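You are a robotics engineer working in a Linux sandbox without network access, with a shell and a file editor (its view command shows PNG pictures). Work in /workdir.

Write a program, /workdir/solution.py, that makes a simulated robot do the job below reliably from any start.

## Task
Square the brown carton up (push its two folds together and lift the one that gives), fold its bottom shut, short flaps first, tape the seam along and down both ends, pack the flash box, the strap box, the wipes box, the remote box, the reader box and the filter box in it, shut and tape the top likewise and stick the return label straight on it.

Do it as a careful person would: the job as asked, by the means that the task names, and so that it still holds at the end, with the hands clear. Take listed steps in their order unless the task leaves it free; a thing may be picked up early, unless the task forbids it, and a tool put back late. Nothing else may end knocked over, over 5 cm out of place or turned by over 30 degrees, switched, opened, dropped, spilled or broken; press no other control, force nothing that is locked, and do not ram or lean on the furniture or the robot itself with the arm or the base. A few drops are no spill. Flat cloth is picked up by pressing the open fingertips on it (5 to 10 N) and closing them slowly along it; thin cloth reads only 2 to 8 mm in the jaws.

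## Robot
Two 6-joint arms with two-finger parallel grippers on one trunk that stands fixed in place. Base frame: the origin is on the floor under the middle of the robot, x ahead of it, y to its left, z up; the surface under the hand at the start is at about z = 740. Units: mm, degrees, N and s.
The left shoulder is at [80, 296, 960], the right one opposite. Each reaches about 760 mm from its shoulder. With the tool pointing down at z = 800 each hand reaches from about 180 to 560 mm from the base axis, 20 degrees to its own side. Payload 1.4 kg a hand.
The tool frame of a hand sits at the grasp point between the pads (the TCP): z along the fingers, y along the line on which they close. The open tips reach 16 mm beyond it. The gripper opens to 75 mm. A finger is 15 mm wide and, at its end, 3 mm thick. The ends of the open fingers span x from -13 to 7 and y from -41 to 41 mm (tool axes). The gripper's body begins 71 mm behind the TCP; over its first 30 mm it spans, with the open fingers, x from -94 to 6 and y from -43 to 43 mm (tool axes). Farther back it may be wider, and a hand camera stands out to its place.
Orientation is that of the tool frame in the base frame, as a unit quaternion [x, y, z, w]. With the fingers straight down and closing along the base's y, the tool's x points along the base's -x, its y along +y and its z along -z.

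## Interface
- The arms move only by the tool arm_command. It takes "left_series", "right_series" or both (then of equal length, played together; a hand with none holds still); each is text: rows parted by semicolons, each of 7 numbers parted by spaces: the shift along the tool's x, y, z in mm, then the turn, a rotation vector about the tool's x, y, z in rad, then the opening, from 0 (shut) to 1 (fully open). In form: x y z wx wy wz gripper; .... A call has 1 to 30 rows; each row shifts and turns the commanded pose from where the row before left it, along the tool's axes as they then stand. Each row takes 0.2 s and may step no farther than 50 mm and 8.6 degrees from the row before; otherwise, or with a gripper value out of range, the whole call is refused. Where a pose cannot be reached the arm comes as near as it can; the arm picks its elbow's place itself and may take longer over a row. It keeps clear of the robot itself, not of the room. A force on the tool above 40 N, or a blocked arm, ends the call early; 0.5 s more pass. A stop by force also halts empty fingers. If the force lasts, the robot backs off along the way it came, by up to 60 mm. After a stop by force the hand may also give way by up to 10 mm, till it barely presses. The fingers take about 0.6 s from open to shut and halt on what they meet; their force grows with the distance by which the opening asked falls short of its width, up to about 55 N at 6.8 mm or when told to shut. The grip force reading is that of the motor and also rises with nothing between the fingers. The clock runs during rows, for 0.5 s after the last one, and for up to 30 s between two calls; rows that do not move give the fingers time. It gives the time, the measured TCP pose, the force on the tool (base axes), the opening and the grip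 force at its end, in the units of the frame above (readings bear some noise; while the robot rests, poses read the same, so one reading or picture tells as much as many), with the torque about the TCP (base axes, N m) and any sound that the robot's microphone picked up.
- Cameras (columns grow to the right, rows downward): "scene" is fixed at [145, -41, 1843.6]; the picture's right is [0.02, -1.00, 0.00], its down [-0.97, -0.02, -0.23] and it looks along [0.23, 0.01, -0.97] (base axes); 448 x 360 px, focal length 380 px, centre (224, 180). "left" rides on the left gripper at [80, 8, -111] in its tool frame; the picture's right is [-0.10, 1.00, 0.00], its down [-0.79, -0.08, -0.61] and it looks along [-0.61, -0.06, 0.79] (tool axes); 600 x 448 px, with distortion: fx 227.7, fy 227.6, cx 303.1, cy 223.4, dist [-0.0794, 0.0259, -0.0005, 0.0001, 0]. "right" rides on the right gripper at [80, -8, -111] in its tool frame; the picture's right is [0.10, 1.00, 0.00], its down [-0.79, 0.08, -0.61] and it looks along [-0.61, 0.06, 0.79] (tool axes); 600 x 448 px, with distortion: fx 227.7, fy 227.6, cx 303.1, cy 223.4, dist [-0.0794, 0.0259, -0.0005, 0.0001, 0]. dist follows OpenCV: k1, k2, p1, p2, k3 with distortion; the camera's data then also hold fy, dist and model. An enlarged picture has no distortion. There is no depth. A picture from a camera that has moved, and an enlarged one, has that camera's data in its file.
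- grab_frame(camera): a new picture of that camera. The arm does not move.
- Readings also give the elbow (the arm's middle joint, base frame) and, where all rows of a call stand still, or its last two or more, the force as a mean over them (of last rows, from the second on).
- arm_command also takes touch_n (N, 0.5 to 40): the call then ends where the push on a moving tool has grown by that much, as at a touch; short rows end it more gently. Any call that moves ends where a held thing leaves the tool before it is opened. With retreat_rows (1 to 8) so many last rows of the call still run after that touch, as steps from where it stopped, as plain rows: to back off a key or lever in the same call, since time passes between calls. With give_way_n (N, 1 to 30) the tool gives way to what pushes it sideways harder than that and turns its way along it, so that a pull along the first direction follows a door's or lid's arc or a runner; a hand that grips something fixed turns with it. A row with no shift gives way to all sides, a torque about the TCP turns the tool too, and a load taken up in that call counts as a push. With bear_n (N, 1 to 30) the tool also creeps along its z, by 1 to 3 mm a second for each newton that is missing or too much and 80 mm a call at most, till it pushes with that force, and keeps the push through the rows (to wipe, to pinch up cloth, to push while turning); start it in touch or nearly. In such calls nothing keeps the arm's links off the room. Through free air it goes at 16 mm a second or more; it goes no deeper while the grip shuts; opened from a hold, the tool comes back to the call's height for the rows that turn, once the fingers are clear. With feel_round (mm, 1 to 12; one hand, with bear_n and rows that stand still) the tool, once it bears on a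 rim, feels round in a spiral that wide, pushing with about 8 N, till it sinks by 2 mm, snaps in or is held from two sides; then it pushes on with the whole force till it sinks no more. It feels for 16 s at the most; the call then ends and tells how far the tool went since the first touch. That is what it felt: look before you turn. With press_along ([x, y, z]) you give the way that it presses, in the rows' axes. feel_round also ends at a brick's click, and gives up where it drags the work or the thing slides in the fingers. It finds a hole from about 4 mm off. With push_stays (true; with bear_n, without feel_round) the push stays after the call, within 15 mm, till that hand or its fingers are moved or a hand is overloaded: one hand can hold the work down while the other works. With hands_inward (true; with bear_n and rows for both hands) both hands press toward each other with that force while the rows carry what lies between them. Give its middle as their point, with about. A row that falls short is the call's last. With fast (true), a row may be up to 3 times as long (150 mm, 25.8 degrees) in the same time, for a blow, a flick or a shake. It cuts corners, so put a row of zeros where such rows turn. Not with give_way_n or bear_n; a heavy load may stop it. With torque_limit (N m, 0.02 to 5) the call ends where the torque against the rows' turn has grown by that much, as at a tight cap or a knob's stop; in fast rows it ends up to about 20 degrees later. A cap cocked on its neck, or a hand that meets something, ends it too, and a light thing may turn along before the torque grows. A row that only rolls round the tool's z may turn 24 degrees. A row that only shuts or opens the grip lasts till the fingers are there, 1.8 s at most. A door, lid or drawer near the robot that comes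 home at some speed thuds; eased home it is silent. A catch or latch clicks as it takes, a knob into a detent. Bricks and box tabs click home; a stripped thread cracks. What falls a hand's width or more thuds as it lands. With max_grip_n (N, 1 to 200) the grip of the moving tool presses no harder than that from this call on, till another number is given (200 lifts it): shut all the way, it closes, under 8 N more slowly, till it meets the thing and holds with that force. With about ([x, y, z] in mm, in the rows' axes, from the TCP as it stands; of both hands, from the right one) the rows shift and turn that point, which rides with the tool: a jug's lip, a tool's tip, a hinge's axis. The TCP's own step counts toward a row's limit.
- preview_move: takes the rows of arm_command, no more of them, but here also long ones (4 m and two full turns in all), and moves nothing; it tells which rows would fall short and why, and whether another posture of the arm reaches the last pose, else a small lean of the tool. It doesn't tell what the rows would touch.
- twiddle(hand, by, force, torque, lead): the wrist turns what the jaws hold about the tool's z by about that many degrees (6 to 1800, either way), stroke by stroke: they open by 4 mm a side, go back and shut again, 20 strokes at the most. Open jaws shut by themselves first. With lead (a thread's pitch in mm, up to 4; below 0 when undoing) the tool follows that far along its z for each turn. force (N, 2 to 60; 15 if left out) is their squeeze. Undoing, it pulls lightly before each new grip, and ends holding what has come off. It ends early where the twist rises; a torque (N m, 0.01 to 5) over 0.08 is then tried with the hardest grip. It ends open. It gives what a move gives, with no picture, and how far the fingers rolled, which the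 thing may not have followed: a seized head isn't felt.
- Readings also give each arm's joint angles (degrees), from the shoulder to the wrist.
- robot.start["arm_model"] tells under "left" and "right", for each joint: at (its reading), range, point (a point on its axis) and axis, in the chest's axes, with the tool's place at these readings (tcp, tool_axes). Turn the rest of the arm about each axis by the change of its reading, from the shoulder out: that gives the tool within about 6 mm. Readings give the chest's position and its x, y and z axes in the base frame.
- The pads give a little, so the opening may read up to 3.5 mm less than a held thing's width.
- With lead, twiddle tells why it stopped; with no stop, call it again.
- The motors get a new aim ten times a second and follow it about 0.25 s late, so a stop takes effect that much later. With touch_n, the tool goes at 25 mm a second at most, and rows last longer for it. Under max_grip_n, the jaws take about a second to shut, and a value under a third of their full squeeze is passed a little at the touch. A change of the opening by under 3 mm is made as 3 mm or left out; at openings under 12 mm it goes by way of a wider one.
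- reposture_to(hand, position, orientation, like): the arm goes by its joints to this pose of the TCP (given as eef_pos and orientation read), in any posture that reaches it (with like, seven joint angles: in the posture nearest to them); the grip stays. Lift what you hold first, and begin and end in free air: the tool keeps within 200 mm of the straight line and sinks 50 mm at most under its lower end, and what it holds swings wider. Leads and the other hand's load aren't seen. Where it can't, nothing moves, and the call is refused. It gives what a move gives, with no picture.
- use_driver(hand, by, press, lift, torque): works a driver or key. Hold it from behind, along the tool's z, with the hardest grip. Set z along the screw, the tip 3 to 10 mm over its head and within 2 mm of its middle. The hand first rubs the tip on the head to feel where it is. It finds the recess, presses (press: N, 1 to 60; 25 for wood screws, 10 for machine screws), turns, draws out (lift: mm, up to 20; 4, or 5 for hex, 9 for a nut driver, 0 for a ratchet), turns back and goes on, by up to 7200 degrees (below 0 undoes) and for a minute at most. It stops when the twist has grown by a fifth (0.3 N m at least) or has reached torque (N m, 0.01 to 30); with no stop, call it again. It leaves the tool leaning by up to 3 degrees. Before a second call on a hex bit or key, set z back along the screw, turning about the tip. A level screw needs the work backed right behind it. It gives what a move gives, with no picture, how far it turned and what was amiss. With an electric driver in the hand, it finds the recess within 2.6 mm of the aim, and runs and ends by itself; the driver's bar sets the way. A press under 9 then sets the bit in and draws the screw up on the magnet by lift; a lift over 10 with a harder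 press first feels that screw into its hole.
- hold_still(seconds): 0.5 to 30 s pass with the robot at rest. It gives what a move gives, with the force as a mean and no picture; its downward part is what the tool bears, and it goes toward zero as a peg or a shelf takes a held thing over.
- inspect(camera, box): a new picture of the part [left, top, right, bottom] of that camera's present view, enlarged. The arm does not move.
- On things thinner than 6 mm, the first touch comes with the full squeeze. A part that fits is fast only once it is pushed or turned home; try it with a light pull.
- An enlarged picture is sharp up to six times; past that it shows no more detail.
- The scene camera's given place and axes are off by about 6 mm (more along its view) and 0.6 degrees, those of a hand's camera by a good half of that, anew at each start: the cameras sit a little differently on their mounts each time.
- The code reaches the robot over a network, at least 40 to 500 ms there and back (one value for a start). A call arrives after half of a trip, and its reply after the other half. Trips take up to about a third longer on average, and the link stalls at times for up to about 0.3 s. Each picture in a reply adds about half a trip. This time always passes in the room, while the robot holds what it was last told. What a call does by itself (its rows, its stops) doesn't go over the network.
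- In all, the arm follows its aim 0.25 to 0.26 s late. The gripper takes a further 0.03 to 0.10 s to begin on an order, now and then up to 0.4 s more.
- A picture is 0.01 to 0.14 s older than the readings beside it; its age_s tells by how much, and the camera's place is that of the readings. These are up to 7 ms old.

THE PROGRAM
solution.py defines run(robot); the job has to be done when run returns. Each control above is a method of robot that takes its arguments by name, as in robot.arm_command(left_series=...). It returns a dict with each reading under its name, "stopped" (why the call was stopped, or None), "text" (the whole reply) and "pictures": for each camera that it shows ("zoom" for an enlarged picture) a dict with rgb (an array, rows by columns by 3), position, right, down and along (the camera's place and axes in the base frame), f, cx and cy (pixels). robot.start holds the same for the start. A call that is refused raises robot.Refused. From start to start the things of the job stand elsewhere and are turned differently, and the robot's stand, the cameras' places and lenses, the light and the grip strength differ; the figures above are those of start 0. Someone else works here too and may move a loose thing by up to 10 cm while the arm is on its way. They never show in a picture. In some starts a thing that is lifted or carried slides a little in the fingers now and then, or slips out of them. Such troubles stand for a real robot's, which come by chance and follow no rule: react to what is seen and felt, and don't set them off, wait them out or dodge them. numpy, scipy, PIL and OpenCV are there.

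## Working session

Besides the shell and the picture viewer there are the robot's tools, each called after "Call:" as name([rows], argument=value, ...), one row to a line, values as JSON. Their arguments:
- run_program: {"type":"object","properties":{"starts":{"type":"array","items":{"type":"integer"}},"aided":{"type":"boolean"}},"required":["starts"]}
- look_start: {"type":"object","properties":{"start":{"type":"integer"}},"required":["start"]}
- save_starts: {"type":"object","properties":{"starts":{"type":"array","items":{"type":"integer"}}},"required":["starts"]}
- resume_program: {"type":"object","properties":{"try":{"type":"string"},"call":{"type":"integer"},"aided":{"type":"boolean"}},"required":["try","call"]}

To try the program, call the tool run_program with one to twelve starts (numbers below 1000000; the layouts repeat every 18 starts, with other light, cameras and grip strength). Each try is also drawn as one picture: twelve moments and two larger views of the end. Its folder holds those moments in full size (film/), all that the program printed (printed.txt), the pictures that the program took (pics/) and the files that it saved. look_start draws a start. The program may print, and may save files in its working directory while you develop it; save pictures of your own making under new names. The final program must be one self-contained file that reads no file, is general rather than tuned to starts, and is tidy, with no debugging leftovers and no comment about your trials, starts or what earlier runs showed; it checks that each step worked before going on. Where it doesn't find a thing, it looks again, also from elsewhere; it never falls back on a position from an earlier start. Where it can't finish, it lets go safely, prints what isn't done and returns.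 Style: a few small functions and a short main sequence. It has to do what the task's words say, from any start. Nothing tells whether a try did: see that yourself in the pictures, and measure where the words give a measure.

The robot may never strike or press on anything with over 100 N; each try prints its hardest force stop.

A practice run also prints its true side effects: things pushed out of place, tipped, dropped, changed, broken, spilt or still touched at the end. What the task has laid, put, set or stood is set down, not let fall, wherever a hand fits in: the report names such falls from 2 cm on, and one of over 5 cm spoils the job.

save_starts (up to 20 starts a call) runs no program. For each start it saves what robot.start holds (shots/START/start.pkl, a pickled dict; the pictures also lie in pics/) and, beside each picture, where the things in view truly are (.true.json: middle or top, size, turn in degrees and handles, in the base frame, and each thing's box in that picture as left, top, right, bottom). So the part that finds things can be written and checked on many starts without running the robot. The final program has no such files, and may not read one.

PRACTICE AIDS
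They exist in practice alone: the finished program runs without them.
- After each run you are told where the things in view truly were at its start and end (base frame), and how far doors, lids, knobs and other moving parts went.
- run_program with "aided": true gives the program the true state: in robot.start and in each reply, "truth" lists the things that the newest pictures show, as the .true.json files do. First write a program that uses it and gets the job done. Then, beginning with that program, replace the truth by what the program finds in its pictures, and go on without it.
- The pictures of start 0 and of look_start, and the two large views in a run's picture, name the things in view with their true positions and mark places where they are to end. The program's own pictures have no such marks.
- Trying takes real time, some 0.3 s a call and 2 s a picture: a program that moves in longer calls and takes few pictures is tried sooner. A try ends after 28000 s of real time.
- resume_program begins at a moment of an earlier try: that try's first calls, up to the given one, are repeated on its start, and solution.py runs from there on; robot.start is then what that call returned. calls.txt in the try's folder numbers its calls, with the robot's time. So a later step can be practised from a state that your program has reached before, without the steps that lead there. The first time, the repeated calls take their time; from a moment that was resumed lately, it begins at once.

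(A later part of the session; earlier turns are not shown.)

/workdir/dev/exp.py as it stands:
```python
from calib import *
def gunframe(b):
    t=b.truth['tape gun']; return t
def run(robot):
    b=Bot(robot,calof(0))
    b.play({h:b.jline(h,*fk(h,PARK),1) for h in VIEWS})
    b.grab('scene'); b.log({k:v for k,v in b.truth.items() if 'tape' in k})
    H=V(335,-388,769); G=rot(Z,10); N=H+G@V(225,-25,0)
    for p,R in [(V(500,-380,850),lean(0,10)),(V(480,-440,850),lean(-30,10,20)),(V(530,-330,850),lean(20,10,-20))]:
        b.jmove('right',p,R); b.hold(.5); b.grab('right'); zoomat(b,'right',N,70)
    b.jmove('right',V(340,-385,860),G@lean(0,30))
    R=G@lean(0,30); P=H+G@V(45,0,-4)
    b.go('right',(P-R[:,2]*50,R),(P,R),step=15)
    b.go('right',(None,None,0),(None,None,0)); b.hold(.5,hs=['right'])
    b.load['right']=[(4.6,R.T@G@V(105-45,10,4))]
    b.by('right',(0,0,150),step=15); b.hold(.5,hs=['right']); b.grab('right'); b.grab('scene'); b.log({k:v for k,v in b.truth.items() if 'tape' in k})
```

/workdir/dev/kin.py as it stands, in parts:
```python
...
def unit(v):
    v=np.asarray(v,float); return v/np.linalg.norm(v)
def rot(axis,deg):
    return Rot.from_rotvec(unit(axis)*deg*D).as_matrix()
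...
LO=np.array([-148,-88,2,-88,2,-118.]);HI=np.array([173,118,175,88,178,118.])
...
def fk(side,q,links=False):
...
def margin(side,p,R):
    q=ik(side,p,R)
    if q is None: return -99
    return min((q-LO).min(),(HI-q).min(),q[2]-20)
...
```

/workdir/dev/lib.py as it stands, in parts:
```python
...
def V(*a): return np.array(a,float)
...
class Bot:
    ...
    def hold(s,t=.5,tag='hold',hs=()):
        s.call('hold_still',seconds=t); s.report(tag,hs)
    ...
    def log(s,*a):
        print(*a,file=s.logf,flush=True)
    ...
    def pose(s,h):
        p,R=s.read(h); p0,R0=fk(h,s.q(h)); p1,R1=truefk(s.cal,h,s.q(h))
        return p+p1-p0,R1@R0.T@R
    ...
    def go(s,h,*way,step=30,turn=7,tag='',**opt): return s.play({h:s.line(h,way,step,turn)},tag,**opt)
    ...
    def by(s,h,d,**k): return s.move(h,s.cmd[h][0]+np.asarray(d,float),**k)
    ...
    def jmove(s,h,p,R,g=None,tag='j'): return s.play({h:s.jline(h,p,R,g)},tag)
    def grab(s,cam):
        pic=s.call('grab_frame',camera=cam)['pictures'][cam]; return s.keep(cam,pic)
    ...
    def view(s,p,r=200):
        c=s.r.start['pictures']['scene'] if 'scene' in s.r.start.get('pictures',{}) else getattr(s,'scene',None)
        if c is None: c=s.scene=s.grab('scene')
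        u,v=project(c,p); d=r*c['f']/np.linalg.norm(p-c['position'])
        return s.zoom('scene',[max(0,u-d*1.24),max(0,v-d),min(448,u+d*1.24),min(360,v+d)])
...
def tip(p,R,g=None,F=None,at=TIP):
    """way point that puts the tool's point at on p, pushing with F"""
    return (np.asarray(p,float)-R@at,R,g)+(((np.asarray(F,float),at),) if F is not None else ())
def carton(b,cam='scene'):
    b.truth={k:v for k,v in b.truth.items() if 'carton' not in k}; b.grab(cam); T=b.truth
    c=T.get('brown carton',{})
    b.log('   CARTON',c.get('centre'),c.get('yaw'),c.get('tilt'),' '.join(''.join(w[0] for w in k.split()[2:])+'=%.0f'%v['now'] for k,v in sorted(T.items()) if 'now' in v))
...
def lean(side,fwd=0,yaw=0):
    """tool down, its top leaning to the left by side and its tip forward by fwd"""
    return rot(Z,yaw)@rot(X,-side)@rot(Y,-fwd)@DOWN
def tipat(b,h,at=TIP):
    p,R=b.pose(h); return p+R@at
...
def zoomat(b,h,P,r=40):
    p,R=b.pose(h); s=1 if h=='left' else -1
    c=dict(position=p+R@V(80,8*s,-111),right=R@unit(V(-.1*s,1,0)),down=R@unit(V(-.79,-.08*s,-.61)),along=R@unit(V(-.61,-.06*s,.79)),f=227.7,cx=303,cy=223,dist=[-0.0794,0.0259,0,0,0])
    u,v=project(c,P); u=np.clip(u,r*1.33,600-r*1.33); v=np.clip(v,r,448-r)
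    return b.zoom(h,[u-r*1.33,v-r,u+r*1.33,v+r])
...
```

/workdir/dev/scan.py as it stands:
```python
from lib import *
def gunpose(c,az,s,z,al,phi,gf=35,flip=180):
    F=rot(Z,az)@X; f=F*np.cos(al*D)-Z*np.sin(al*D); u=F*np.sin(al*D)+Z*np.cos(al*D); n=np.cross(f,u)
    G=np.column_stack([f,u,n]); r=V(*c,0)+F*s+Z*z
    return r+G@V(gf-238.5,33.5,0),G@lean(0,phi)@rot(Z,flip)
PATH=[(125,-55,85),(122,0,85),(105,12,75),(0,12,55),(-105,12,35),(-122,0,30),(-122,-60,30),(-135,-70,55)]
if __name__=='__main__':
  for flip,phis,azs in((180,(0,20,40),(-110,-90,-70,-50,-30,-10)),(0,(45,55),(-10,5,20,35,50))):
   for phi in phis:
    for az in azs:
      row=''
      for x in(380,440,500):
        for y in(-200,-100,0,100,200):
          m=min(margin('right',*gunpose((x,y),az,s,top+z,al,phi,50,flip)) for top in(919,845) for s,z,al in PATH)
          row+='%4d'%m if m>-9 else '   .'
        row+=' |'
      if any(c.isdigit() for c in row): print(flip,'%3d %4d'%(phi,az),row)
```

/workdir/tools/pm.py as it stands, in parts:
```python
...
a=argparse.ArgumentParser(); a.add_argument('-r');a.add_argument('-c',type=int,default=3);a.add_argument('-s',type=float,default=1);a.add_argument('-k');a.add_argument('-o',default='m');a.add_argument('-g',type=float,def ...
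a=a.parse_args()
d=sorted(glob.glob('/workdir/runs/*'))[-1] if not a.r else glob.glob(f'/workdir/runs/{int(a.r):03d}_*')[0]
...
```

Call:
run_program(starts=[0], aided=true)

```text
start 0: the program crashed; ended at 11 s after 6 calls; force stops 0; side effects: none; picture: runs/026_start0/film.png
truly, at the start (base frame, mm): brown carton middle [400.0, 5.0, 742.0], turned -90.0 degrees; flash box middle [530.0, 314.0, 764.0], turned -90.0 degrees; brown carton inside top [355.0, 5.0, 818.0], turned -90.0 degrees; strap box middle [530.0, 224.0, 760.0], turned -90.0 degrees; wipes box middle [325.0, 314.0, 758.0], turned -90.0 degrees; remote box middle [317.0, 224.0, 757.0], turned -90.0 degrees; reader box middle [420.0, 224.0, 755.0], turned -90.0 degrees; filter box middle [425.0, 314.0, 754.0], turned -90.0 degrees; return label middle [474.0, -510.0, 815.0], turned -90.0 degrees; brown carton front bottom flap middle [311.0, 5.0, 742.0], turned to 0.0 degrees (shut 90.0, open 0.0); brown carton left bottom flap middle [315.0, 40.0, 748.0], turned to 0.0 degrees (shut 90.0, open 0.0); brown carton back bottom flap middle [311.0, -145.0, 751.0], turned to 0.0 degrees (shut 90.0, open 0.0); brown carton left wall middle [400.0, 40.0, 748.0], turned to 2.0 degrees (shut 90.0, open 0.0); brown carton back wall middle [400.0, -145.0, 751.0], turned to 178.0 degrees (shut 90.0, open 0.0); loan tray middle [425.0, 270.0, 746.0], turned -90.0 degrees; brown carton front top flap middle [489.0, 5.0, 742.0], turned to 0.0 degrees (shut 90.0, open 0.0)
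truly, at the end (base frame, mm): brown carton middle [400.0, 5.0, 742.0], turned -90.0 degrees; flash box middle [530.0, 314.0, 764.0], turned -90.0 degrees; brown carton inside top [355.0, 5.0, 818.0], turned -90.0 degrees; strap box middle [530.0, 224.0, 760.0], turned -90.0 degrees; wipes box middle [325.0, 314.0, 758.0], turned -90.0 degrees; remote box middle [317.0, 224.0, 757.0], turned -90.0 degrees; reader box middle [420.0, 224.0, 755.0], turned -90.0 degrees; filter box middle [425.0, 314.0, 754.0], turned -90.0 degrees; return label middle [474.0, -510.0, 815.0], turned -90.0 degrees; red tape gun middle [425.0, -355.0, 769.0], turned 10.0 degrees; label feeder middle [500.0, -510.0, 777.0], turned -90.0 degrees; brown carton right top flap middle [485.0, -180.0, 744.0], turned to -0.0 degrees (shut 90.0, open 0.0); brown carton right wall middle [400.0, -180.0, 744.0], turned to 2.0 degrees (shut 90.0, open 0.0); brown carton back top flap middle [489.0, -145.0, 751.0], turned to 0.0 degrees (shut 90.0, open 0.0); brown carton back wall middle [400.0, -145.0, 751.0], turned to 178.0 degrees (shut 90.0, open 0.0); brown carton back bottom flap middle [311.0, -145.0, 751.0], turned to 0.0 degrees (shut 90.0, open 0.0)
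truly, parts that move: brown carton front bottom flap turns from 90 (shut) to 0 (open) degrees: 0 at the start, 0 to 0 on the way, 0 at the end; brown carton left bottom flap turns from 90 (shut) to 0 (open) degrees: 0 at the start, 0 to 0 on the way, 0 at the end; brown carton back bottom flap turns from 90 (shut) to 0 (open) degrees: 0 at the start, 0 to 0 on the way, 0 at the end; brown carton left wall turns from 90 (shut) to 0 (open) degrees: 2 at the start, 2 to 2 on the way, 2 at the end; brown carton back wall turns from 90 (shut) to 0 (open) degrees: 178 at the start, 178 to 178 on the way, 178 at the end; brown carton front top flap turns from 90 (shut) to 0 (open) degrees: 0 at the start, 0 to 0 on the way, 0 at the end; brown carton back top flap turns from 90 (shut) to 0 (open) degrees: 0 at the start, 0 to 0 on the way, 0 at the end; brown carton right top flap turns from 90 (shut) to 0 (open) degrees: -0 at the start, -0 to -0 on the way, -0 at the end
Traceback (most recent call last):
  File "solution.py", line 3, in run
    def run(robot): exp.run(robot)
                    ~~~~~~~^^^^^^^
  File "/workdir/dev/exp.py", line 10, in run
    b.jmove('right',p,R); b.hold(.5); b.grab('right'); zoomat(b,'right',N,70)
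    ~~~~~~~^^^^^^^^^^^^^
  File "/workdir/dev/lib.py", line 133, in jmove
    def jmove(s,h,p,R,g=None,tag='j'): return s.play({h:s.jline(h,p,R,g)},tag)
                                                        ~~~~~~~^^^^^^^^^
  File "/workdir/dev/lib.py", line 131, in jline
    n=int(np.abs(q1-q0).max()/5)+2
                 ~~^~~
TypeError: unsupported operand type(s) for -: 'NoneType' and 'float'
```

```bash
cd /workdir; cat > /tmp/s.py <<'E'
import sys; sys.path.insert(0,'/workdir/dev')
from scan import *
for p,R in [(V(500,-380,850),lean(0,10)),(V(500,-420,830),lean(-30,30,20)),(V(540,-340,830),lean(25,25,-20)),(V(570,-380,820),lean(0,30,0))]: print(margin('right',p,R))
E
python3 /tmp/s.py; sed -i 's/\[(V(500,-380,850),lean(0,10)),.*\]:/[(V(500,-380,850),lean(0,10)),(V(500,-420,830),lean(-30,30,20)),(V(540,-340,830),lean(25,25,-20)),(V(570,-380,820),lean(0,30,0))]:/' dev/exp.py
```

```text
34.48284672322424
30.172686221531876
45.47714056045652
63.02978531280024
```

Call:
run_program(starts=[0], aided=true)

```text
start 0: the program ran to its end; ended at 38 s after 26 calls; force stops 0; side effects: rt gun is still touched; picture: runs/027_start0/film.png
truly, at the start (base frame, mm): brown carton middle [400.0, 5.0, 742.0], turned -90.0 degrees; flash box middle [530.0, 314.0, 764.0], turned -90.0 degrees; brown carton inside top [355.0, 5.0, 818.0], turned -90.0 degrees; strap box middle [530.0, 224.0, 760.0], turned -90.0 degrees; wipes box middle [325.0, 314.0, 758.0], turned -90.0 degrees; remote box middle [317.0, 224.0, 757.0], turned -90.0 degrees; reader box middle [420.0, 224.0, 755.0], turned -90.0 degrees; filter box middle [425.0, 314.0, 754.0], turned -90.0 degrees; return label middle [474.0, -510.0, 815.0], turned -90.0 degrees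; brown carton front bottom flap middle [311.0, 5.0, 742.0], turned to 0.0 degrees (shut 90.0, open 0.0); brown carton left bottom flap middle [315.0, 40.0, 748.0], turned to 0.0 degrees (shut 90.0, open 0.0); brown carton back bottom flap middle [311.0, -145.0, 751.0], turned to 0.0 degrees (shut 90.0, open 0.0); brown carton left wall middle [400.0, 40.0, 748.0], turned to 2.0 degrees (shut 90.0, open 0.0); brown carton back wall middle [400.0, -145.0, 751.0], turned to 178.0 degrees (shut 90.0, open 0.0); loan tray middle [425.0, 270.0, 746.0], turned -90.0 degrees; brown carton front top flap middle [489.0, 5.0, 742.0], turned to 0.0 degrees (shut 90.0, open 0.0)
truly, at the end (base frame, mm): brown carton middle [400.0, 5.0, 742.0], turned -90.0 degrees; flash box middle [530.0, 314.0, 764.0], turned -90.0 degrees; brown carton inside top [355.0, 5.0, 818.0], turned -90.0 degrees; strap box middle [530.0, 224.0, 760.0], turned -90.0 degrees; wipes box middle [325.0, 314.0, 758.0], turned -90.0 degrees; remote box middle [317.0, 224.0, 757.0], turned -90.0 degrees; reader box middle [420.0, 224.0, 755.0], turned -90.0 degrees; filter box middle [425.0, 314.0, 754.0], turned -90.0 degrees; return label middle [474.0, -510.0, 815.0], turned -90.0 degrees; red tape gun middle [437.0, -352.0, 913.0], turned 10.0 degrees; label feeder middle [500.0, -510.0, 777.0], turned -90.0 degrees; brown carton right wall middle [400.0, -180.0, 744.0], turned to 2.0 degrees (shut 90.0, open 0.0); brown carton right bottom flap middle [315.0, -180.0, 744.0], turned to -0.0 degrees (shut 90.0, open 0.0); brown carton right top flap middle [485.0, -180.0, 744.0], turned to -0.0 degrees (shut 90.0, open 0.0); brown carton back wall middle [400.0, -145.0, 751.0], turned to 178.0 degrees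 (shut 90.0, open 0.0); brown carton back bottom flap middle [311.0, -145.0, 751.0], turned to 0.0 degrees (shut 90.0, open 0.0)
truly, parts that move: brown carton front bottom flap turns from 90 (shut) to 0 (open) degrees: 0 at the start, 0 to 0 on the way, 0 at the end; brown carton left bottom flap turns from 90 (shut) to 0 (open) degrees: 0 at the start, 0 to 0 on the way, 0 at the end; brown carton back bottom flap turns from 90 (shut) to 0 (open) degrees: 0 at the start, 0 to 0 on the way, 0 at the end; brown carton left wall turns from 90 (shut) to 0 (open) degrees: 2 at the start, 2 to 2 on the way, 2 at the end; brown carton back wall turns from 90 (shut) to 0 (open) degrees: 178 at the start, 178 to 178 on the way, 178 at the end; brown carton front top flap turns from 90 (shut) to 0 (open) degrees: 0 at the start, 0 to 0 on the way, 0 at the end; brown carton back top flap turns from 90 (shut) to 0 (open) degrees: 0 at the start, 0 to 0 on the way, 0 at the end; brown carton right top flap turns from 90 (shut) to 0 (open) degrees: -0 at the start, -0 to -0 on the way, -0 at the end
```

```bash
cd /workdir; W=400 tools/l 20; tools/pm.py -k rightz -c 2 -s 1.3
```

```text
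/workdir/runs/027_start0
#1 t=5.3 l tip[173.1 497.9 975.4] e[-1.4 -0.6 -0.4] r[-0.4 0.5 0.] F[0.8 1.7 0.9] w75.1 q[-60 -11 112 70 90 4] 
#1 t=5.3 r tip[175.5 -499.2 976.5] e[0.9 -0.7 0.6] r[0.2 0.1 0.1] F[0.3 0.9 -0.8] w75.1 q[-60 -10 112 68 89 4] 
{'red tape gun': {'name': 'red tape gun', 'centre': [425.0, -355.0, 769.0], 'size': [307.0, 125.0, 58.0], 'yaw': 10.0, 'tilt': 0, 'foot_top_z': [740.0, 798.0], 'handles': [[336.0, -388.0, 769.0]]}}
#3 t=8.8 j r tip[503.2 -380.6 835.7] e[-1.7 -0.6 2.1] r[0.1 0. -0.2] F[-2.9 1. -0.7] w75.1 q[-11 43 74 52 87 -6] 
#7 t=13.2 j r tip[503.3 -401.7 825.5] e[-3.8 8.1 7.2] r[1.6 1. -0.3] F[-3.3 3.6 0.8] w74.8 q[-27 52 68 59 47 -33] 
#11 t=18.9 j r tip[544.6 -349.4 815.] e[-1.6 -0.7 -1.7] r[0.3 0.7 0.2] F[-1.6 -1. -0.9] w75.1 q[4 48 75 41 120 18] 
#15 t=23.2 j r tip[577. -379. 802.] e[-3. 1. -4.2] r[-0. 0.6 -0.1] F[-2.8 1.3 -0.9] w75.1 q[-10 44 85 22 84 -4] 
#19 t=28.3 j r tip[350.5 -383.3 845.3] e[0.6 -0. -0.9] r[-0.2 0.4 -0.2] F[0.4 -1.4 -0.1] w75.1 q[-22 -2 140 16 74 -24] 
#20 t=30.6 r tip[386.7 -377.3 752.3] e[-2.6 1. 1.] r[0.4 0.3 0.1] F[-1. 0. 0.3] w75.1 q[-19 22 140 -9 75 -21] 
#21 t=32.1 r tip[388.2 -377. 751.8] e[-1.2 1.3 0.5] r[0.1 0.2 0.1] F[-0.6 0.4 0.2] w21.8 q[-19 22 140 -9 75 -21] 
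#22 t=33.4 hold r tip[388.2 -377. 751.8] e[-1.2 1.3 0.5] r[0.1 0.2 0.1] F[-1.1 -0.7 0.6] w21.8 q[-19 22 140 -9 75 -21] 
#23 t=36.1 r tip[388.8 -378.2 898.8] e[-0.5 0.3 -2.4] r[-0.3 0.3 0.] F[-0.2 -0.6 -4.5] w21.8 q[-19 -1 125 29 76 -21] 
#24 t=37.4 hold r tip[388.9 -378.2 898.7] e[-0.4 0.3 -2.5] r[-0.2 0.3 0.] F[0.4 0.3 -4.5] w21.8 q[-19 -1 125 29 76 -21] 
{'red tape gun': {'name': 'red tape gun', 'centre': [437.0, -352.0, 913.0], 'size': [307.0, 125.0, 58.0], 'yaw': 10.0, 'tilt': 1, 'foot_top_z': [883.0, 944.0], 'handles': [[348.0, -386.0, 914.0]]}}
/workdir/runs/027_start0 (1256, 936) 4
```

View /workdir/pics/m.png

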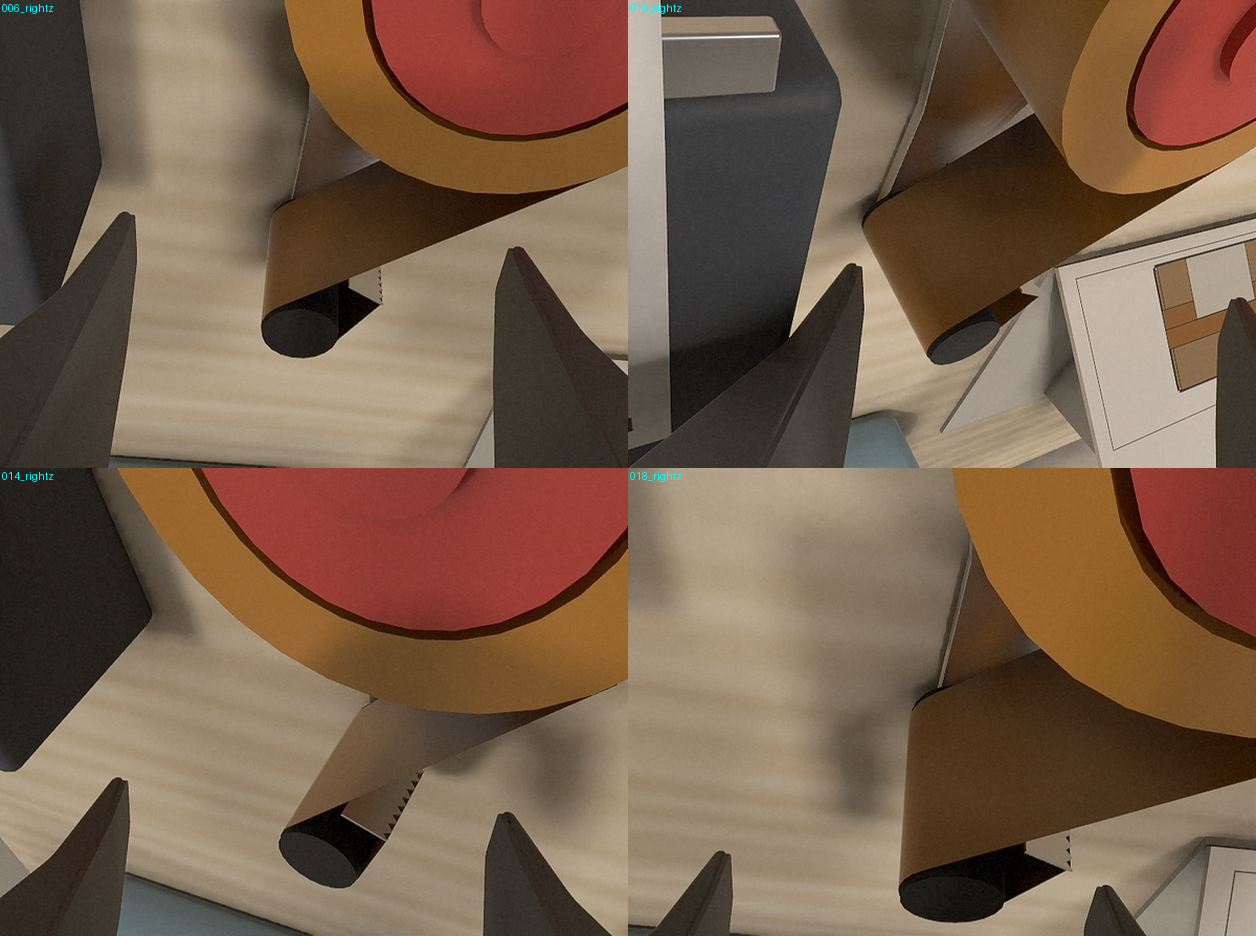

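```bash
cd /workdir; cat >> dev/lib.py <<'E'

ROLLER=V(238.5,-33.5,0)
def gunaxes(az,al,roll=0):
    F=rot(Z,az)@X; f=F*np.cos(al*D)-Z*np.sin(al*D); u=F*np.sin(al*D)+Z*np.cos(al*D)
    return rot(F,roll)@np.column_stack([f,u,np.cross(f,u)])
def gunway(b,P,G,F=None,g=0):
    """way point that puts the roller's middle at P with gun axes G"""
    at,M=b.mem['gun']; return tip(P,G@M.T,g,F,at)
def gunnow(b):
    at,M=b.mem['gun']; p,R=b.pose('right'); return p+R@at,R@M
def gun(b,cam='scene'):
    b.truth.pop('red tape gun',None); b.grab(cam); t=b.truth.get('red tape gun',{})
    P,G=gunnow(b) if 'gun' in b.mem else (V(0,0,0),np.eye(3))
    b.log('   GUN',t.get('centre'),t.get('yaw'),t.get('tilt'),t.get('handles'),'| mine',P+G@(V(94,17,0)-ROLLER),P-G@ROLLER,'roller',P,'al %.0f'%(np.arctan2(-G[2,0],G[2,1])/D),[k for k in b.truth if 'tape' in k and k!='red tape gun'])
E
cat > dev/exp.py <<'E'
from calib import *
def run(robot):
    b=Bot(robot)
    p,R=b.pose('right'); G=rot(Z,10); H=V(348,-386,914)
    b.mem['gun']=(R.T@(H+G@ROLLER-p),R.T@G); b.log(b.mem)
    az=15
    for al in (30,45,60): b.log(al,[int(margin('right',*gunway(b,V(x,-145+(x-400)*np.tan(az*D),764),gunaxes(az,al))[:2])) for x in(520,460,400,340)])
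    b.by('right',(0,50,60))
    b.jmove('right',*gunway(b,V(510,-115,830),gunaxes(az,45))[:2]); gun(b)
    b.jmove('left',*tip(V(480,30,790),lean(25,15),0)[:2],0)
    b.go('left',tip(V(480,30,730),lean(25,15),0),touch_n=4)
    P=tipat(b,'left'); b.go('left',tip(P,lean(25,15),0,(0,0,-12)))
    b.go('right',gunway(b,V(510,-115,750),gunaxes(az,45)),touch_n=3); gun(b)
    P,G=gunnow(b); b.go('right',gunway(b,P,gunaxes(az,45),(0,0,-6))); gun(b); b.view(P,120)
    d=-rot(Z,az)@X
    for k in(1,2,3):
        b.go('right',gunway(b,P+d*50*k,gunaxes(az,45),(0,0,-6)),step=10); gun(b); carton(b); b.view(P+d*60,120); b.grab('right')
E
```

```text
(no output)
```

Call:
resume_program(try="027_start0", call=24, aided=true)

```text
start 0: the program ran to its end; ended at 66 s after 27 calls; force stops 0; side effects: rt carton left top is still touched; rt gun is still touched; picture: runs/028_start0/film.png
truly, at the start (base frame, mm): brown carton middle [400.0, 5.0, 742.0], turned -90.0 degrees; flash box middle [530.0, 314.0, 764.0], turned -90.0 degrees; brown carton inside top [355.0, 5.0, 818.0], turned -90.0 degrees; strap box middle [530.0, 224.0, 760.0], turned -90.0 degrees; wipes box middle [325.0, 314.0, 758.0], turned -90.0 degrees; remote box middle [317.0, 224.0, 757.0], turned -90.0 degrees; reader box middle [420.0, 224.0, 755.0], turned -90.0 degrees; filter box middle [425.0, 314.0, 754.0], turned -90.0 degrees; return label middle [474.0, -510.0, 815.0], turned -90.0 degrees; brown carton front bottom flap middle [311.0, 5.0, 742.0], turned to 0.0 degrees (shut 90.0, open 0.0); brown carton left bottom flap middle [315.0, 40.0, 748.0], turned to 0.0 degrees (shut 90.0, open 0.0); brown carton back bottom flap middle [311.0, -145.0, 751.0], turned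 to 0.0 degrees (shut 90.0, open 0.0); brown carton left wall middle [400.0, 40.0, 748.0], turned to 2.0 degrees (shut 90.0, open 0.0); brown carton back wall middle [400.0, -145.0, 751.0], turned to 178.0 degrees (shut 90.0, open 0.0); loan tray middle [425.0, 270.0, 746.0], turned -90.0 degrees; brown carton front top flap middle [489.0, 5.0, 742.0], turned to 0.0 degrees (shut 90.0, open 0.0)
truly, at the end (base frame, mm): brown carton middle [401.0, 5.0, 744.0], turned -90.0 degrees; flash box middle [530.0, 314.0, 764.0], turned -90.0 degrees; brown carton inside top [356.0, 3.0, 821.0], turned -90.0 degrees; strap box middle [530.0, 224.0, 760.0], turned -90.0 degrees; wipes box middle [325.0, 314.0, 758.0], turned -90.0 degrees; remote box middle [317.0, 224.0, 757.0], turned -90.0 degrees; reader box middle [420.0, 224.0, 755.0], turned -90.0 degrees; filter box middle [425.0, 314.0, 754.0], turned -90.0 degrees; return label middle [474.0, -510.0, 815.0], turned -90.0 degrees; brown carton left top flap middle [486.0, 40.0, 751.0], turned to 0.4 degrees (shut 90.0, open 0.0); brown carton front top flap middle [489.0, 5.0, 744.0], turned to -0.0 degrees (shut 90.0, open 0.0); brown carton left wall middle [401.0, 40.0, 751.0], turned to 2.0 degrees (shut 90.0, open 0.0); red tape gun middle [267.0, -201.0, 909.0], turned 7.0 degrees; brown carton left bottom flap middle [316.0, 40.0, 751.0], turned to 0.0 degrees (shut 90.0, open 0.0); brown carton front bottom flap middle [312.0, 5.0, 744.0], turned to -0.0 degrees (shut 90.0, open 0.0); brown carton back top flap middle [489.0, -145.0, 750.0], turned to 0.4 degrees (shut 90.0, open 0.0)
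truly, parts that move: brown carton front bottom flap turns from 90 (shut) to 0 (open) degrees: 0 at the start, 0 to 0 on the way, -0 at the end; brown carton left bottom flap turns from 90 (shut) to 0 (open) degrees: 0 at the start, 0 to 0 on the way, 0 at the end; brown carton back bottom flap turns from 90 (shut) to 0 (open) degrees: 0 at the start, 0 to 0 on the way, 0 at the end; brown carton left wall turns from 90 (shut) to 0 (open) degrees: 2 at the start, 2 to 2 on the way, 2 at the end; brown carton back wall turns from 90 (shut) to 0 (open) degrees: 178 at the start, 178 to 178 on the way, 178 at the end; brown carton front top flap turns from 90 (shut) to 0 (open) degrees: 0 at the start, 0 to 0 on the way, -0 at the end; brown carton back top flap turns from 90 (shut) to 0 (open) degrees: 0 at the start, 0 to 0.5 on the way, 0.4 at the end; brown carton left top flap turns from 90 (shut) to 0 (open) degrees: 0 at the start, 0 to 0.4 on the way, 0.4 at the end
```

```bash
cd /workdir; W=300 tools/l 40; tools/pm.py -k scenez,right -c 3 -s 1
```

```text
/workdir/runs/028_start0
resumed from /workdir/runs/027_start0/state.pk 24
{'gun': (array([-180.5, -34. , 101.4]), array([[-0.9, -0. , -0.5],
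 [-0. , 1. , -0.],
 [0.5, -0. , -0.9]]))}
30 [13, 12, 13, 20]
45 [19, 18, 18, 21]
60 [23, 23, 23, 25]
#25 t=38.6 r tip[389. -329. 959.3] e[-0.3 -0.6 -2.] r[-0.2 0.2 0.2] F[-0.5 -0.5 -4.9] w21.8 q[-9 -7 117 41 80 -12] 
#26 t=42.4 j r tip[392.7 -130.6 995.4] e[-1.9 -0.5 2.2] r[0.3 1.3 -0.2] F[0. -0.7 -3.9] w21.8 q[-4 18 112 41 20 56] 
 GUN [445.0, -140.0, 962.0] 16.0 91 [[370.0, -161.0, 1016.0]] | mine [443.1 -132.7 968.9] [368.5 -153.1 1025.] roller [504.2 -114.9 829.7] al 46 []
#28 t=47.2 j l tip[479.4 31.5 791.2] e[-0.7 1.5 1.2] r[0.4 -0.2 -0.1] F[0.7 0.3 -0.8] w0.0 q[25 44 88 23 75 35] 
#29 t=50.0 l tip[481.4 30. 754.7] e[1.4 0. 0.] r[0.2 -0.3 -0.1] F[0.8 -0.7 -0.8] w0.0 q[25 49 89 17 75 35] row 2 (left hand): TOUCH 
#30 t=51.5 l tip[480.2 34. 751.] e[-1.2 3.7 -3.6] r[1. 0.1 0.2] F[-1.6 0.2 11.9] w0.0 q[25 50 89 17 76 35] 
#31 t=54.4 r tip[390. -136. 935.6] e[-4.5 -5.5 22.] r[-2.8 3.1 -0.7] F[-0.4 -0.1 -0.4] w21.8 q[-4 24 116 34 23 55] row 2 (right hand): TOUCH 
 GUN [442.0, -145.0, 903.0] 13.0 88 [[368.0, -164.0, 960.0]] | mine [439.6 -140. 907.7] [366.6 -156.7 967.1] roller [496.4 -130.4 765.9] al 49 []
#33 t=56.1 r tip[374.6 -150.8 939.2] e[-6.2 -4.3 12.] r[-5.6 6.3 -2.2] F[0.2 0.5 3.2] w21.8 q[-6 20 118 40 26 52] 
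 GUN [425.0, -162.0, 905.0] 10.0 87 [[354.0, -175.0, 967.0]] | mine [422.5 -157.5 909.] [352.6 -169.2 973.] roller [471.4 -156.4 763.9] al 52 []
#37 t=58.8 r tip[325. -164.4 943.5] e[-7.4 -4.8 16.5] r[-6.5 7.5 -2.5] F[1.3 0.4 2.5] w21.8 q[-10 13 127 46 27 45] 
 GUN [374.0, -177.0, 907.0] 8.0 86 [[304.0, -189.0, 970.0]] | mine [372.1 -171.8 912.4] [303.5 -182.2 978.] roller [418.1 -173.2 766.4] al 54 []
 CARTON [400.0, 5.0, 744.0] -90.0 1 btf=0 fbf=-0 ftf=0 lbf=0 ltf=0 lw=2
#42 t=61.7 r tip[274. -175.6 947.4] e[-9.8 -3. 20.6] r[-7.4 9.1 -2.2] F[2.2 -0.7 -0.3] w21.8 q[-15 6 135 55 29 36] 
 GUN [322.0, -188.0, 908.0] 8.0 85 [[254.0, -199.0, 973.0]] | mine [320.3 -183.3 915.] [253.6 -192.9 982.7] roller [362.1 -186.5 767.8] al 56 []
 CARTON [400.0, 5.0, 744.0] -90.0 1 btf=0 fbf=-0 ftf=-0 lbf=0 ltf=0 lw=2
#47 t=65.0 r tip[220.1 -188.1 951.7] e[-14.8 -2.4 25.4] r[-8.6 10.9 -1.3] F[0.5 0.7 -1.8] w21.8 q[-22 0 141 67 34 24] 
 GUN [267.0, -201.0, 909.0] 7.0 85 [[202.0, -212.0, 977.0]] | mine [265.4 -195.8 918.] [201.2 -205.1 988.1] roller [302.4 -201.3 769.6] al 58 []
 CARTON [401.0, 5.0, 744.0] -90.0 1 btf=0 fbf=-0 ftf=-0 lbf=0 ltf=0 lw=2
/workdir/runs/028_start0 (1446, 1080) 7
```

View /workdir/pics/m.png

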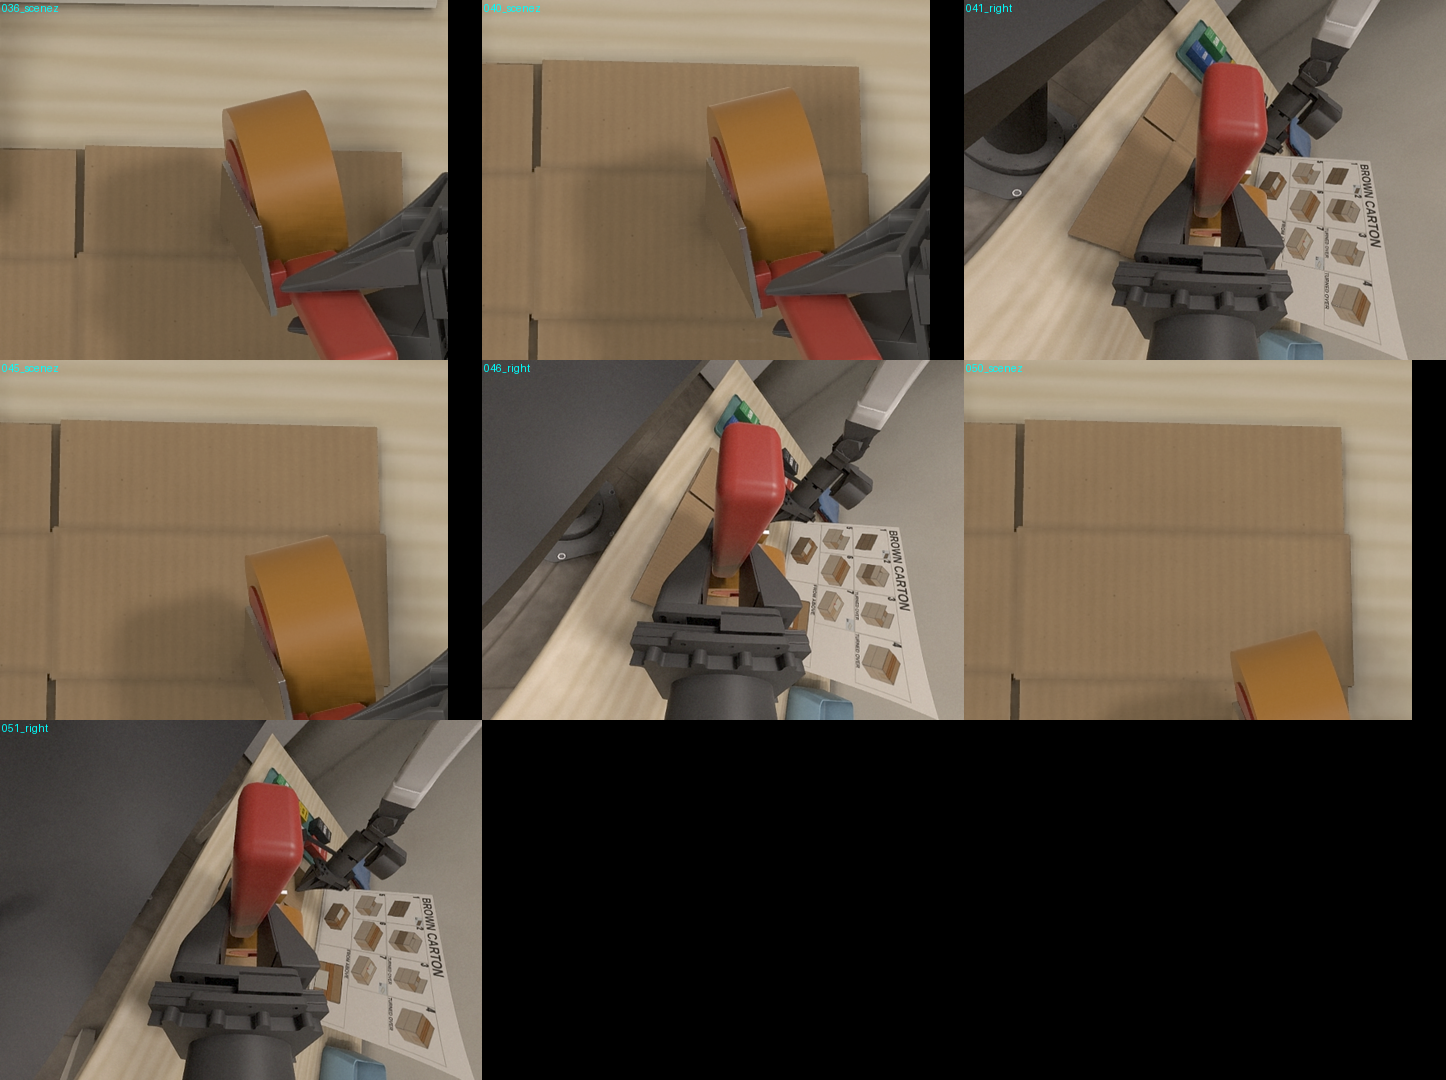

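```bash
cd /workdir; grep -n "row 2" -A0 runs/028*/calls.txt | head; cat > dev/exp.py <<'E'
from calib import *
def aim(b,h,C,P,up=Z):
    """tool pose that puts the hand's camera at C looking at P"""
    s=1 if h=='left' else -1
    M=np.column_stack([unit(V(-.1*s,1,0)),unit(V(-.79,-.08*s,-.61)),unit(V(-.61,-.06*s,.79))])
    z=unit(P-C); x=unit(np.cross(z,up)); A=np.column_stack([x,np.cross(z,x),z]); R=Rot.from_matrix(A@M.T).as_matrix()
    return C-R@V(80,8*s,-111),R
def run(robot):
    b=Bot(robot)
    b.jmove('right',*gunway(b,V(480,60,880),gunaxes(45,30))[:2]); gun(b)
    P,G=gunnow(b)
    for C in [P+V(0,190,60),P+V(-40,150,160),P+V(-140,150,30)]:
        p,R=aim(b,'left',C,P+V(0,0,-30)); b.log(margin('left',p,R),p)
        if margin('left',p,R)>2:
            b.jmove('left',p,R,1); b.hold(.5); zoomat(b,'left',P+V(0,0,10),70)
E
```

```text
(no output)
```

Call:
resume_program(try="028_start0", call=26, aided=true)

```text
start 0: the program ran to its end; ended at 45 s after 2 calls; force stops 0; side effects: rt gun is still touched; picture: runs/029_start0/film.png
truly, at the start (base frame, mm): brown carton middle [400.0, 5.0, 742.0], turned -90.0 degrees; flash box middle [530.0, 314.0, 764.0], turned -90.0 degrees; brown carton inside top [355.0, 5.0, 818.0], turned -90.0 degrees; strap box middle [530.0, 224.0, 760.0], turned -90.0 degrees; wipes box middle [325.0, 314.0, 758.0], turned -90.0 degrees; remote box middle [317.0, 224.0, 757.0], turned -90.0 degrees; reader box middle [420.0, 224.0, 755.0], turned -90.0 degrees; filter box middle [425.0, 314.0, 754.0], turned -90.0 degrees; return label middle [474.0, -510.0, 815.0], turned -90.0 degrees; brown carton front bottom flap middle [311.0, 5.0, 742.0], turned to 0.0 degrees (shut 90.0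, open 0.0); brown carton left bottom flap middle [315.0, 40.0, 748.0], turned to 0.0 degrees (shut 90.0, open 0.0); brown carton back bottom flap middle [311.0, -145.0, 751.0], turned to 0.0 degrees (shut 90.0, open 0.0); brown carton left wall middle [400.0, 40.0, 748.0], turned to 2.0 degrees (shut 90.0, open 0.0); brown carton back wall middle [400.0, -145.0, 751.0], turned to 178.0 degrees (shut 90.0, open 0.0); loan tray middle [425.0, 270.0, 746.0], turned -90.0 degrees; brown carton front top flap middle [489.0, 5.0, 742.0], turned to 0.0 degrees (shut 90.0, open 0.0)
truly, at the end (base frame, mm): flash box middle [530.0, 314.0, 764.0], turned -90.0 degrees; brown carton inside top [355.0, 5.0, 818.0], turned -90.0 degrees; strap box middle [530.0, 224.0, 760.0], turned -90.0 degrees; wipes box middle [325.0, 314.0, 758.0], turned -90.0 degrees; remote box middle [317.0, 224.0, 757.0], turned -90.0 degrees; reader box middle [420.0, 224.0, 755.0], turned -90.0 degrees; filter box middle [425.0, 314.0, 754.0], turned -90.0 degrees; return label middle [474.0, -510.0, 815.0], turned -90.0 degrees; red tape gun middle [413.0, -17.0, 992.0], turned 45.0 degrees; brown carton back wall middle [400.0, -145.0, 751.0], turned to 178.0 degrees (shut 90.0, open 0.0); brown carton back bottom flap middle [311.0, -145.0, 751.0], turned to 0.0 degrees (shut 90.0, open 0.0); brown carton front bottom flap middle [311.0, 5.0, 742.0], turned to 0.0 degrees (shut 90.0, open 0.0); brown carton left wall middle [400.0, 40.0, 748.0], turned to 2.0 degrees (shut 90.0, open 0.0); brown carton left bottom flap middle [315.0, 40.0, 748.0], turned to 0.0 degrees (shut 90.0, open 0.0); brown carton back top flap middle [489.0, -145.0, 751.0], turned to 0.0 degrees (shut 90.0, open 0.0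); brown carton front top flap middle [489.0, 5.0, 742.0], turned to 0.0 degrees (shut 90.0, open 0.0)
truly, parts that move: brown carton front bottom flap turns from 90 (shut) to 0 (open) degrees: 0 at the start, 0 to 0 on the way, 0 at the end; brown carton left bottom flap turns from 90 (shut) to 0 (open) degrees: 0 at the start, 0 to 0 on the way, 0 at the end; brown carton back bottom flap turns from 90 (shut) to 0 (open) degrees: 0 at the start, 0 to 0 on the way, 0 at the end; brown carton left wall turns from 90 (shut) to 0 (open) degrees: 2 at the start, 2 to 2 on the way, 2 at the end; brown carton back wall turns from 90 (shut) to 0 (open) degrees: 178 at the start, 178 to 178 on the way, 178 at the end; brown carton front top flap turns from 90 (shut) to 0 (open) degrees: 0 at the start, 0 to 0 on the way, 0 at the end; brown carton right wall turns from 90 (shut) to 0 (open) degrees: 2 at the start, 2 to 2 on the way, 2 at the end; brown carton right bottom flap turns from 90 (shut) to 0 (open) degrees: -0 at the start, -0 to -0 on the way, -0 at the end
```

```bash
cd /workdir; W=300 tools/l 40; tools/pm.py -k leftz -c 3 -s 1.2
```

```text
/workdir/runs/029_start0
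resumed from /workdir/runs/028_start0/state.pk 26
#27 t=45.1 j r tip[358.8 -39.7 1010.5] e[-1.8 -1.9 2.8] r[-0.5 1.5 -0.2] F[-2.9 0.7 -4.8] w21.8 q[13 38 81 81 14 12] 
 GUN [413.0, -17.0, 992.0] 45.0 90 [[350.0, -81.0, 1024.0]] | mine [407.3 -12.8 997.2] [344.4 -75.9 1031.7] roller [475. 56.6 878.7] al 31 []
-64.53897544159855 [475. 121. 883.9]
-31.995175512511622 [458.2 119.7 935.3]
-55.19758628963638 [425.5 109.7 874.3]Traceback (most recent call last):
  File "/workdir/tools/pm.py", line 23, in <module>
    W=max(i.width for i in ims)
ValueError: max() iterable argument is empty
```

View /workdir/pics/m.png

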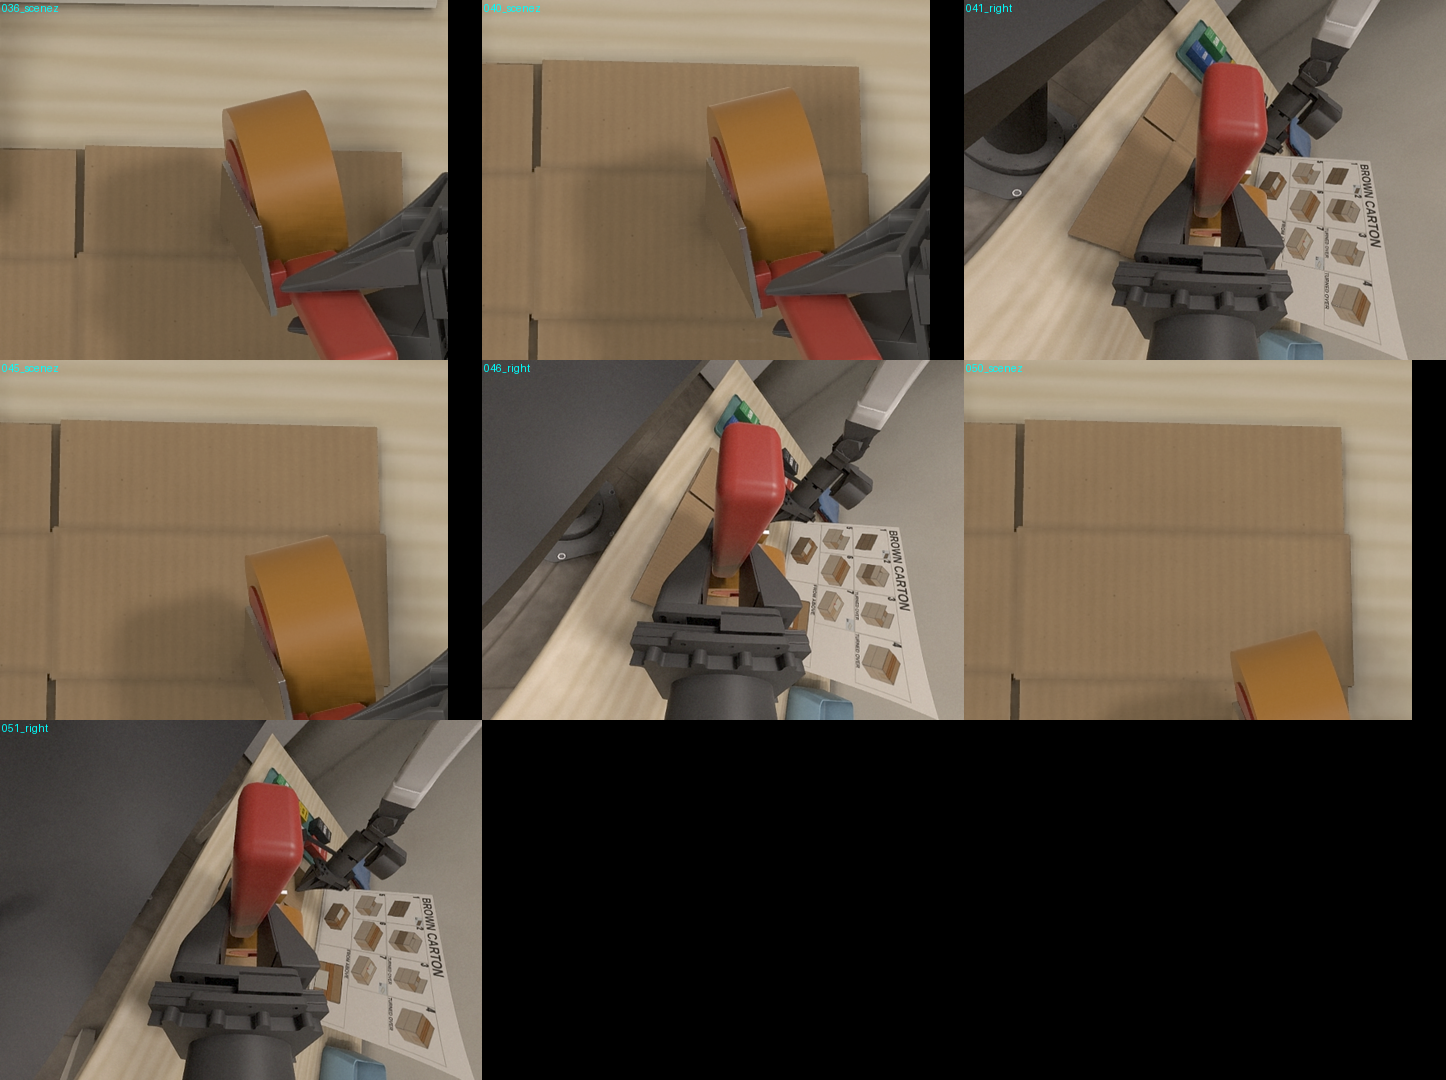

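```bash
cd /workdir; sed -i 's/^a=a.parse_args()/a=a.parse_args()\nif os.path.exists(f"\/workdir\/pics\/{a.o}.png"): os.remove(f"\/workdir\/pics\/{a.o}.png")/' tools/pm.py
cat >> dev/lib.py <<'E'
def aim(h,C,P,up=Z):
    """tool pose that puts the hand's camera at C looking at P"""
    s=1 if h=='left' else -1
    M=np.column_stack([unit(V(-.1*s,1,0)),unit(V(-.79,-.08*s,-.61)),unit(V(-.61,-.06*s,.79))])
    z=unit(P-C); x=unit(np.cross(z,up)); A=np.column_stack([x,np.cross(z,x),z]); R=Rot.from_matrix(A@M.T).as_matrix()
    return C-R@V(80,8*s,-111),R
def lookpose(h,P,d,dist=260,zmin=800,keep=130):
    """a reachable pose whose camera sees P from about the direction d, the fingers off to the side"""
    rng=np.random.default_rng(0); best=(9e9,None); s=1 if h=='left' else -1
    for _ in range(6000):
        q=rng.uniform(LO+8,HI-8); q[0]=rng.uniform(-40,80); q[1]=rng.uniform(-20,80); q[2]=rng.uniform(30,160)
        p,R=fk(h,q); C=p+R@V(80,8*s,-111); v=R.T@unit(P-C)
        if min(p[2],C[2]-30)<zmin or min(p[0],C[0])<230 or np.linalg.norm(p-P)<keep or v@unit(V(-.3,0,.95))<.8 or v[0]<-.5: continue
        c=np.linalg.norm(C-P-unit(d)*dist)
        if c<best[0]: best=(c,(p,R))
    return best[1]
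def peek(b,h,P,d,r=60,**k):
    b.jmove(h,*lookpose(h,P,d,**k),1); b.hold(.5); return zoomat(b,h,P,r)
E
cat > dev/exp.py <<'E'
from calib import *
def run(robot):
    b=Bot(robot)
    b.jmove('right',*gunway(b,V(480,60,880),gunaxes(45,30))[:2]); gun(b)
    P,G=gunnow(b)
    for d in [V(0,1,0),V(-.7,1,-.1),V(.3,1,.5)]:
        peek(b,'left',P,d,45)
    b.log(b.last['text'])
E
```

```text
(no output)
```

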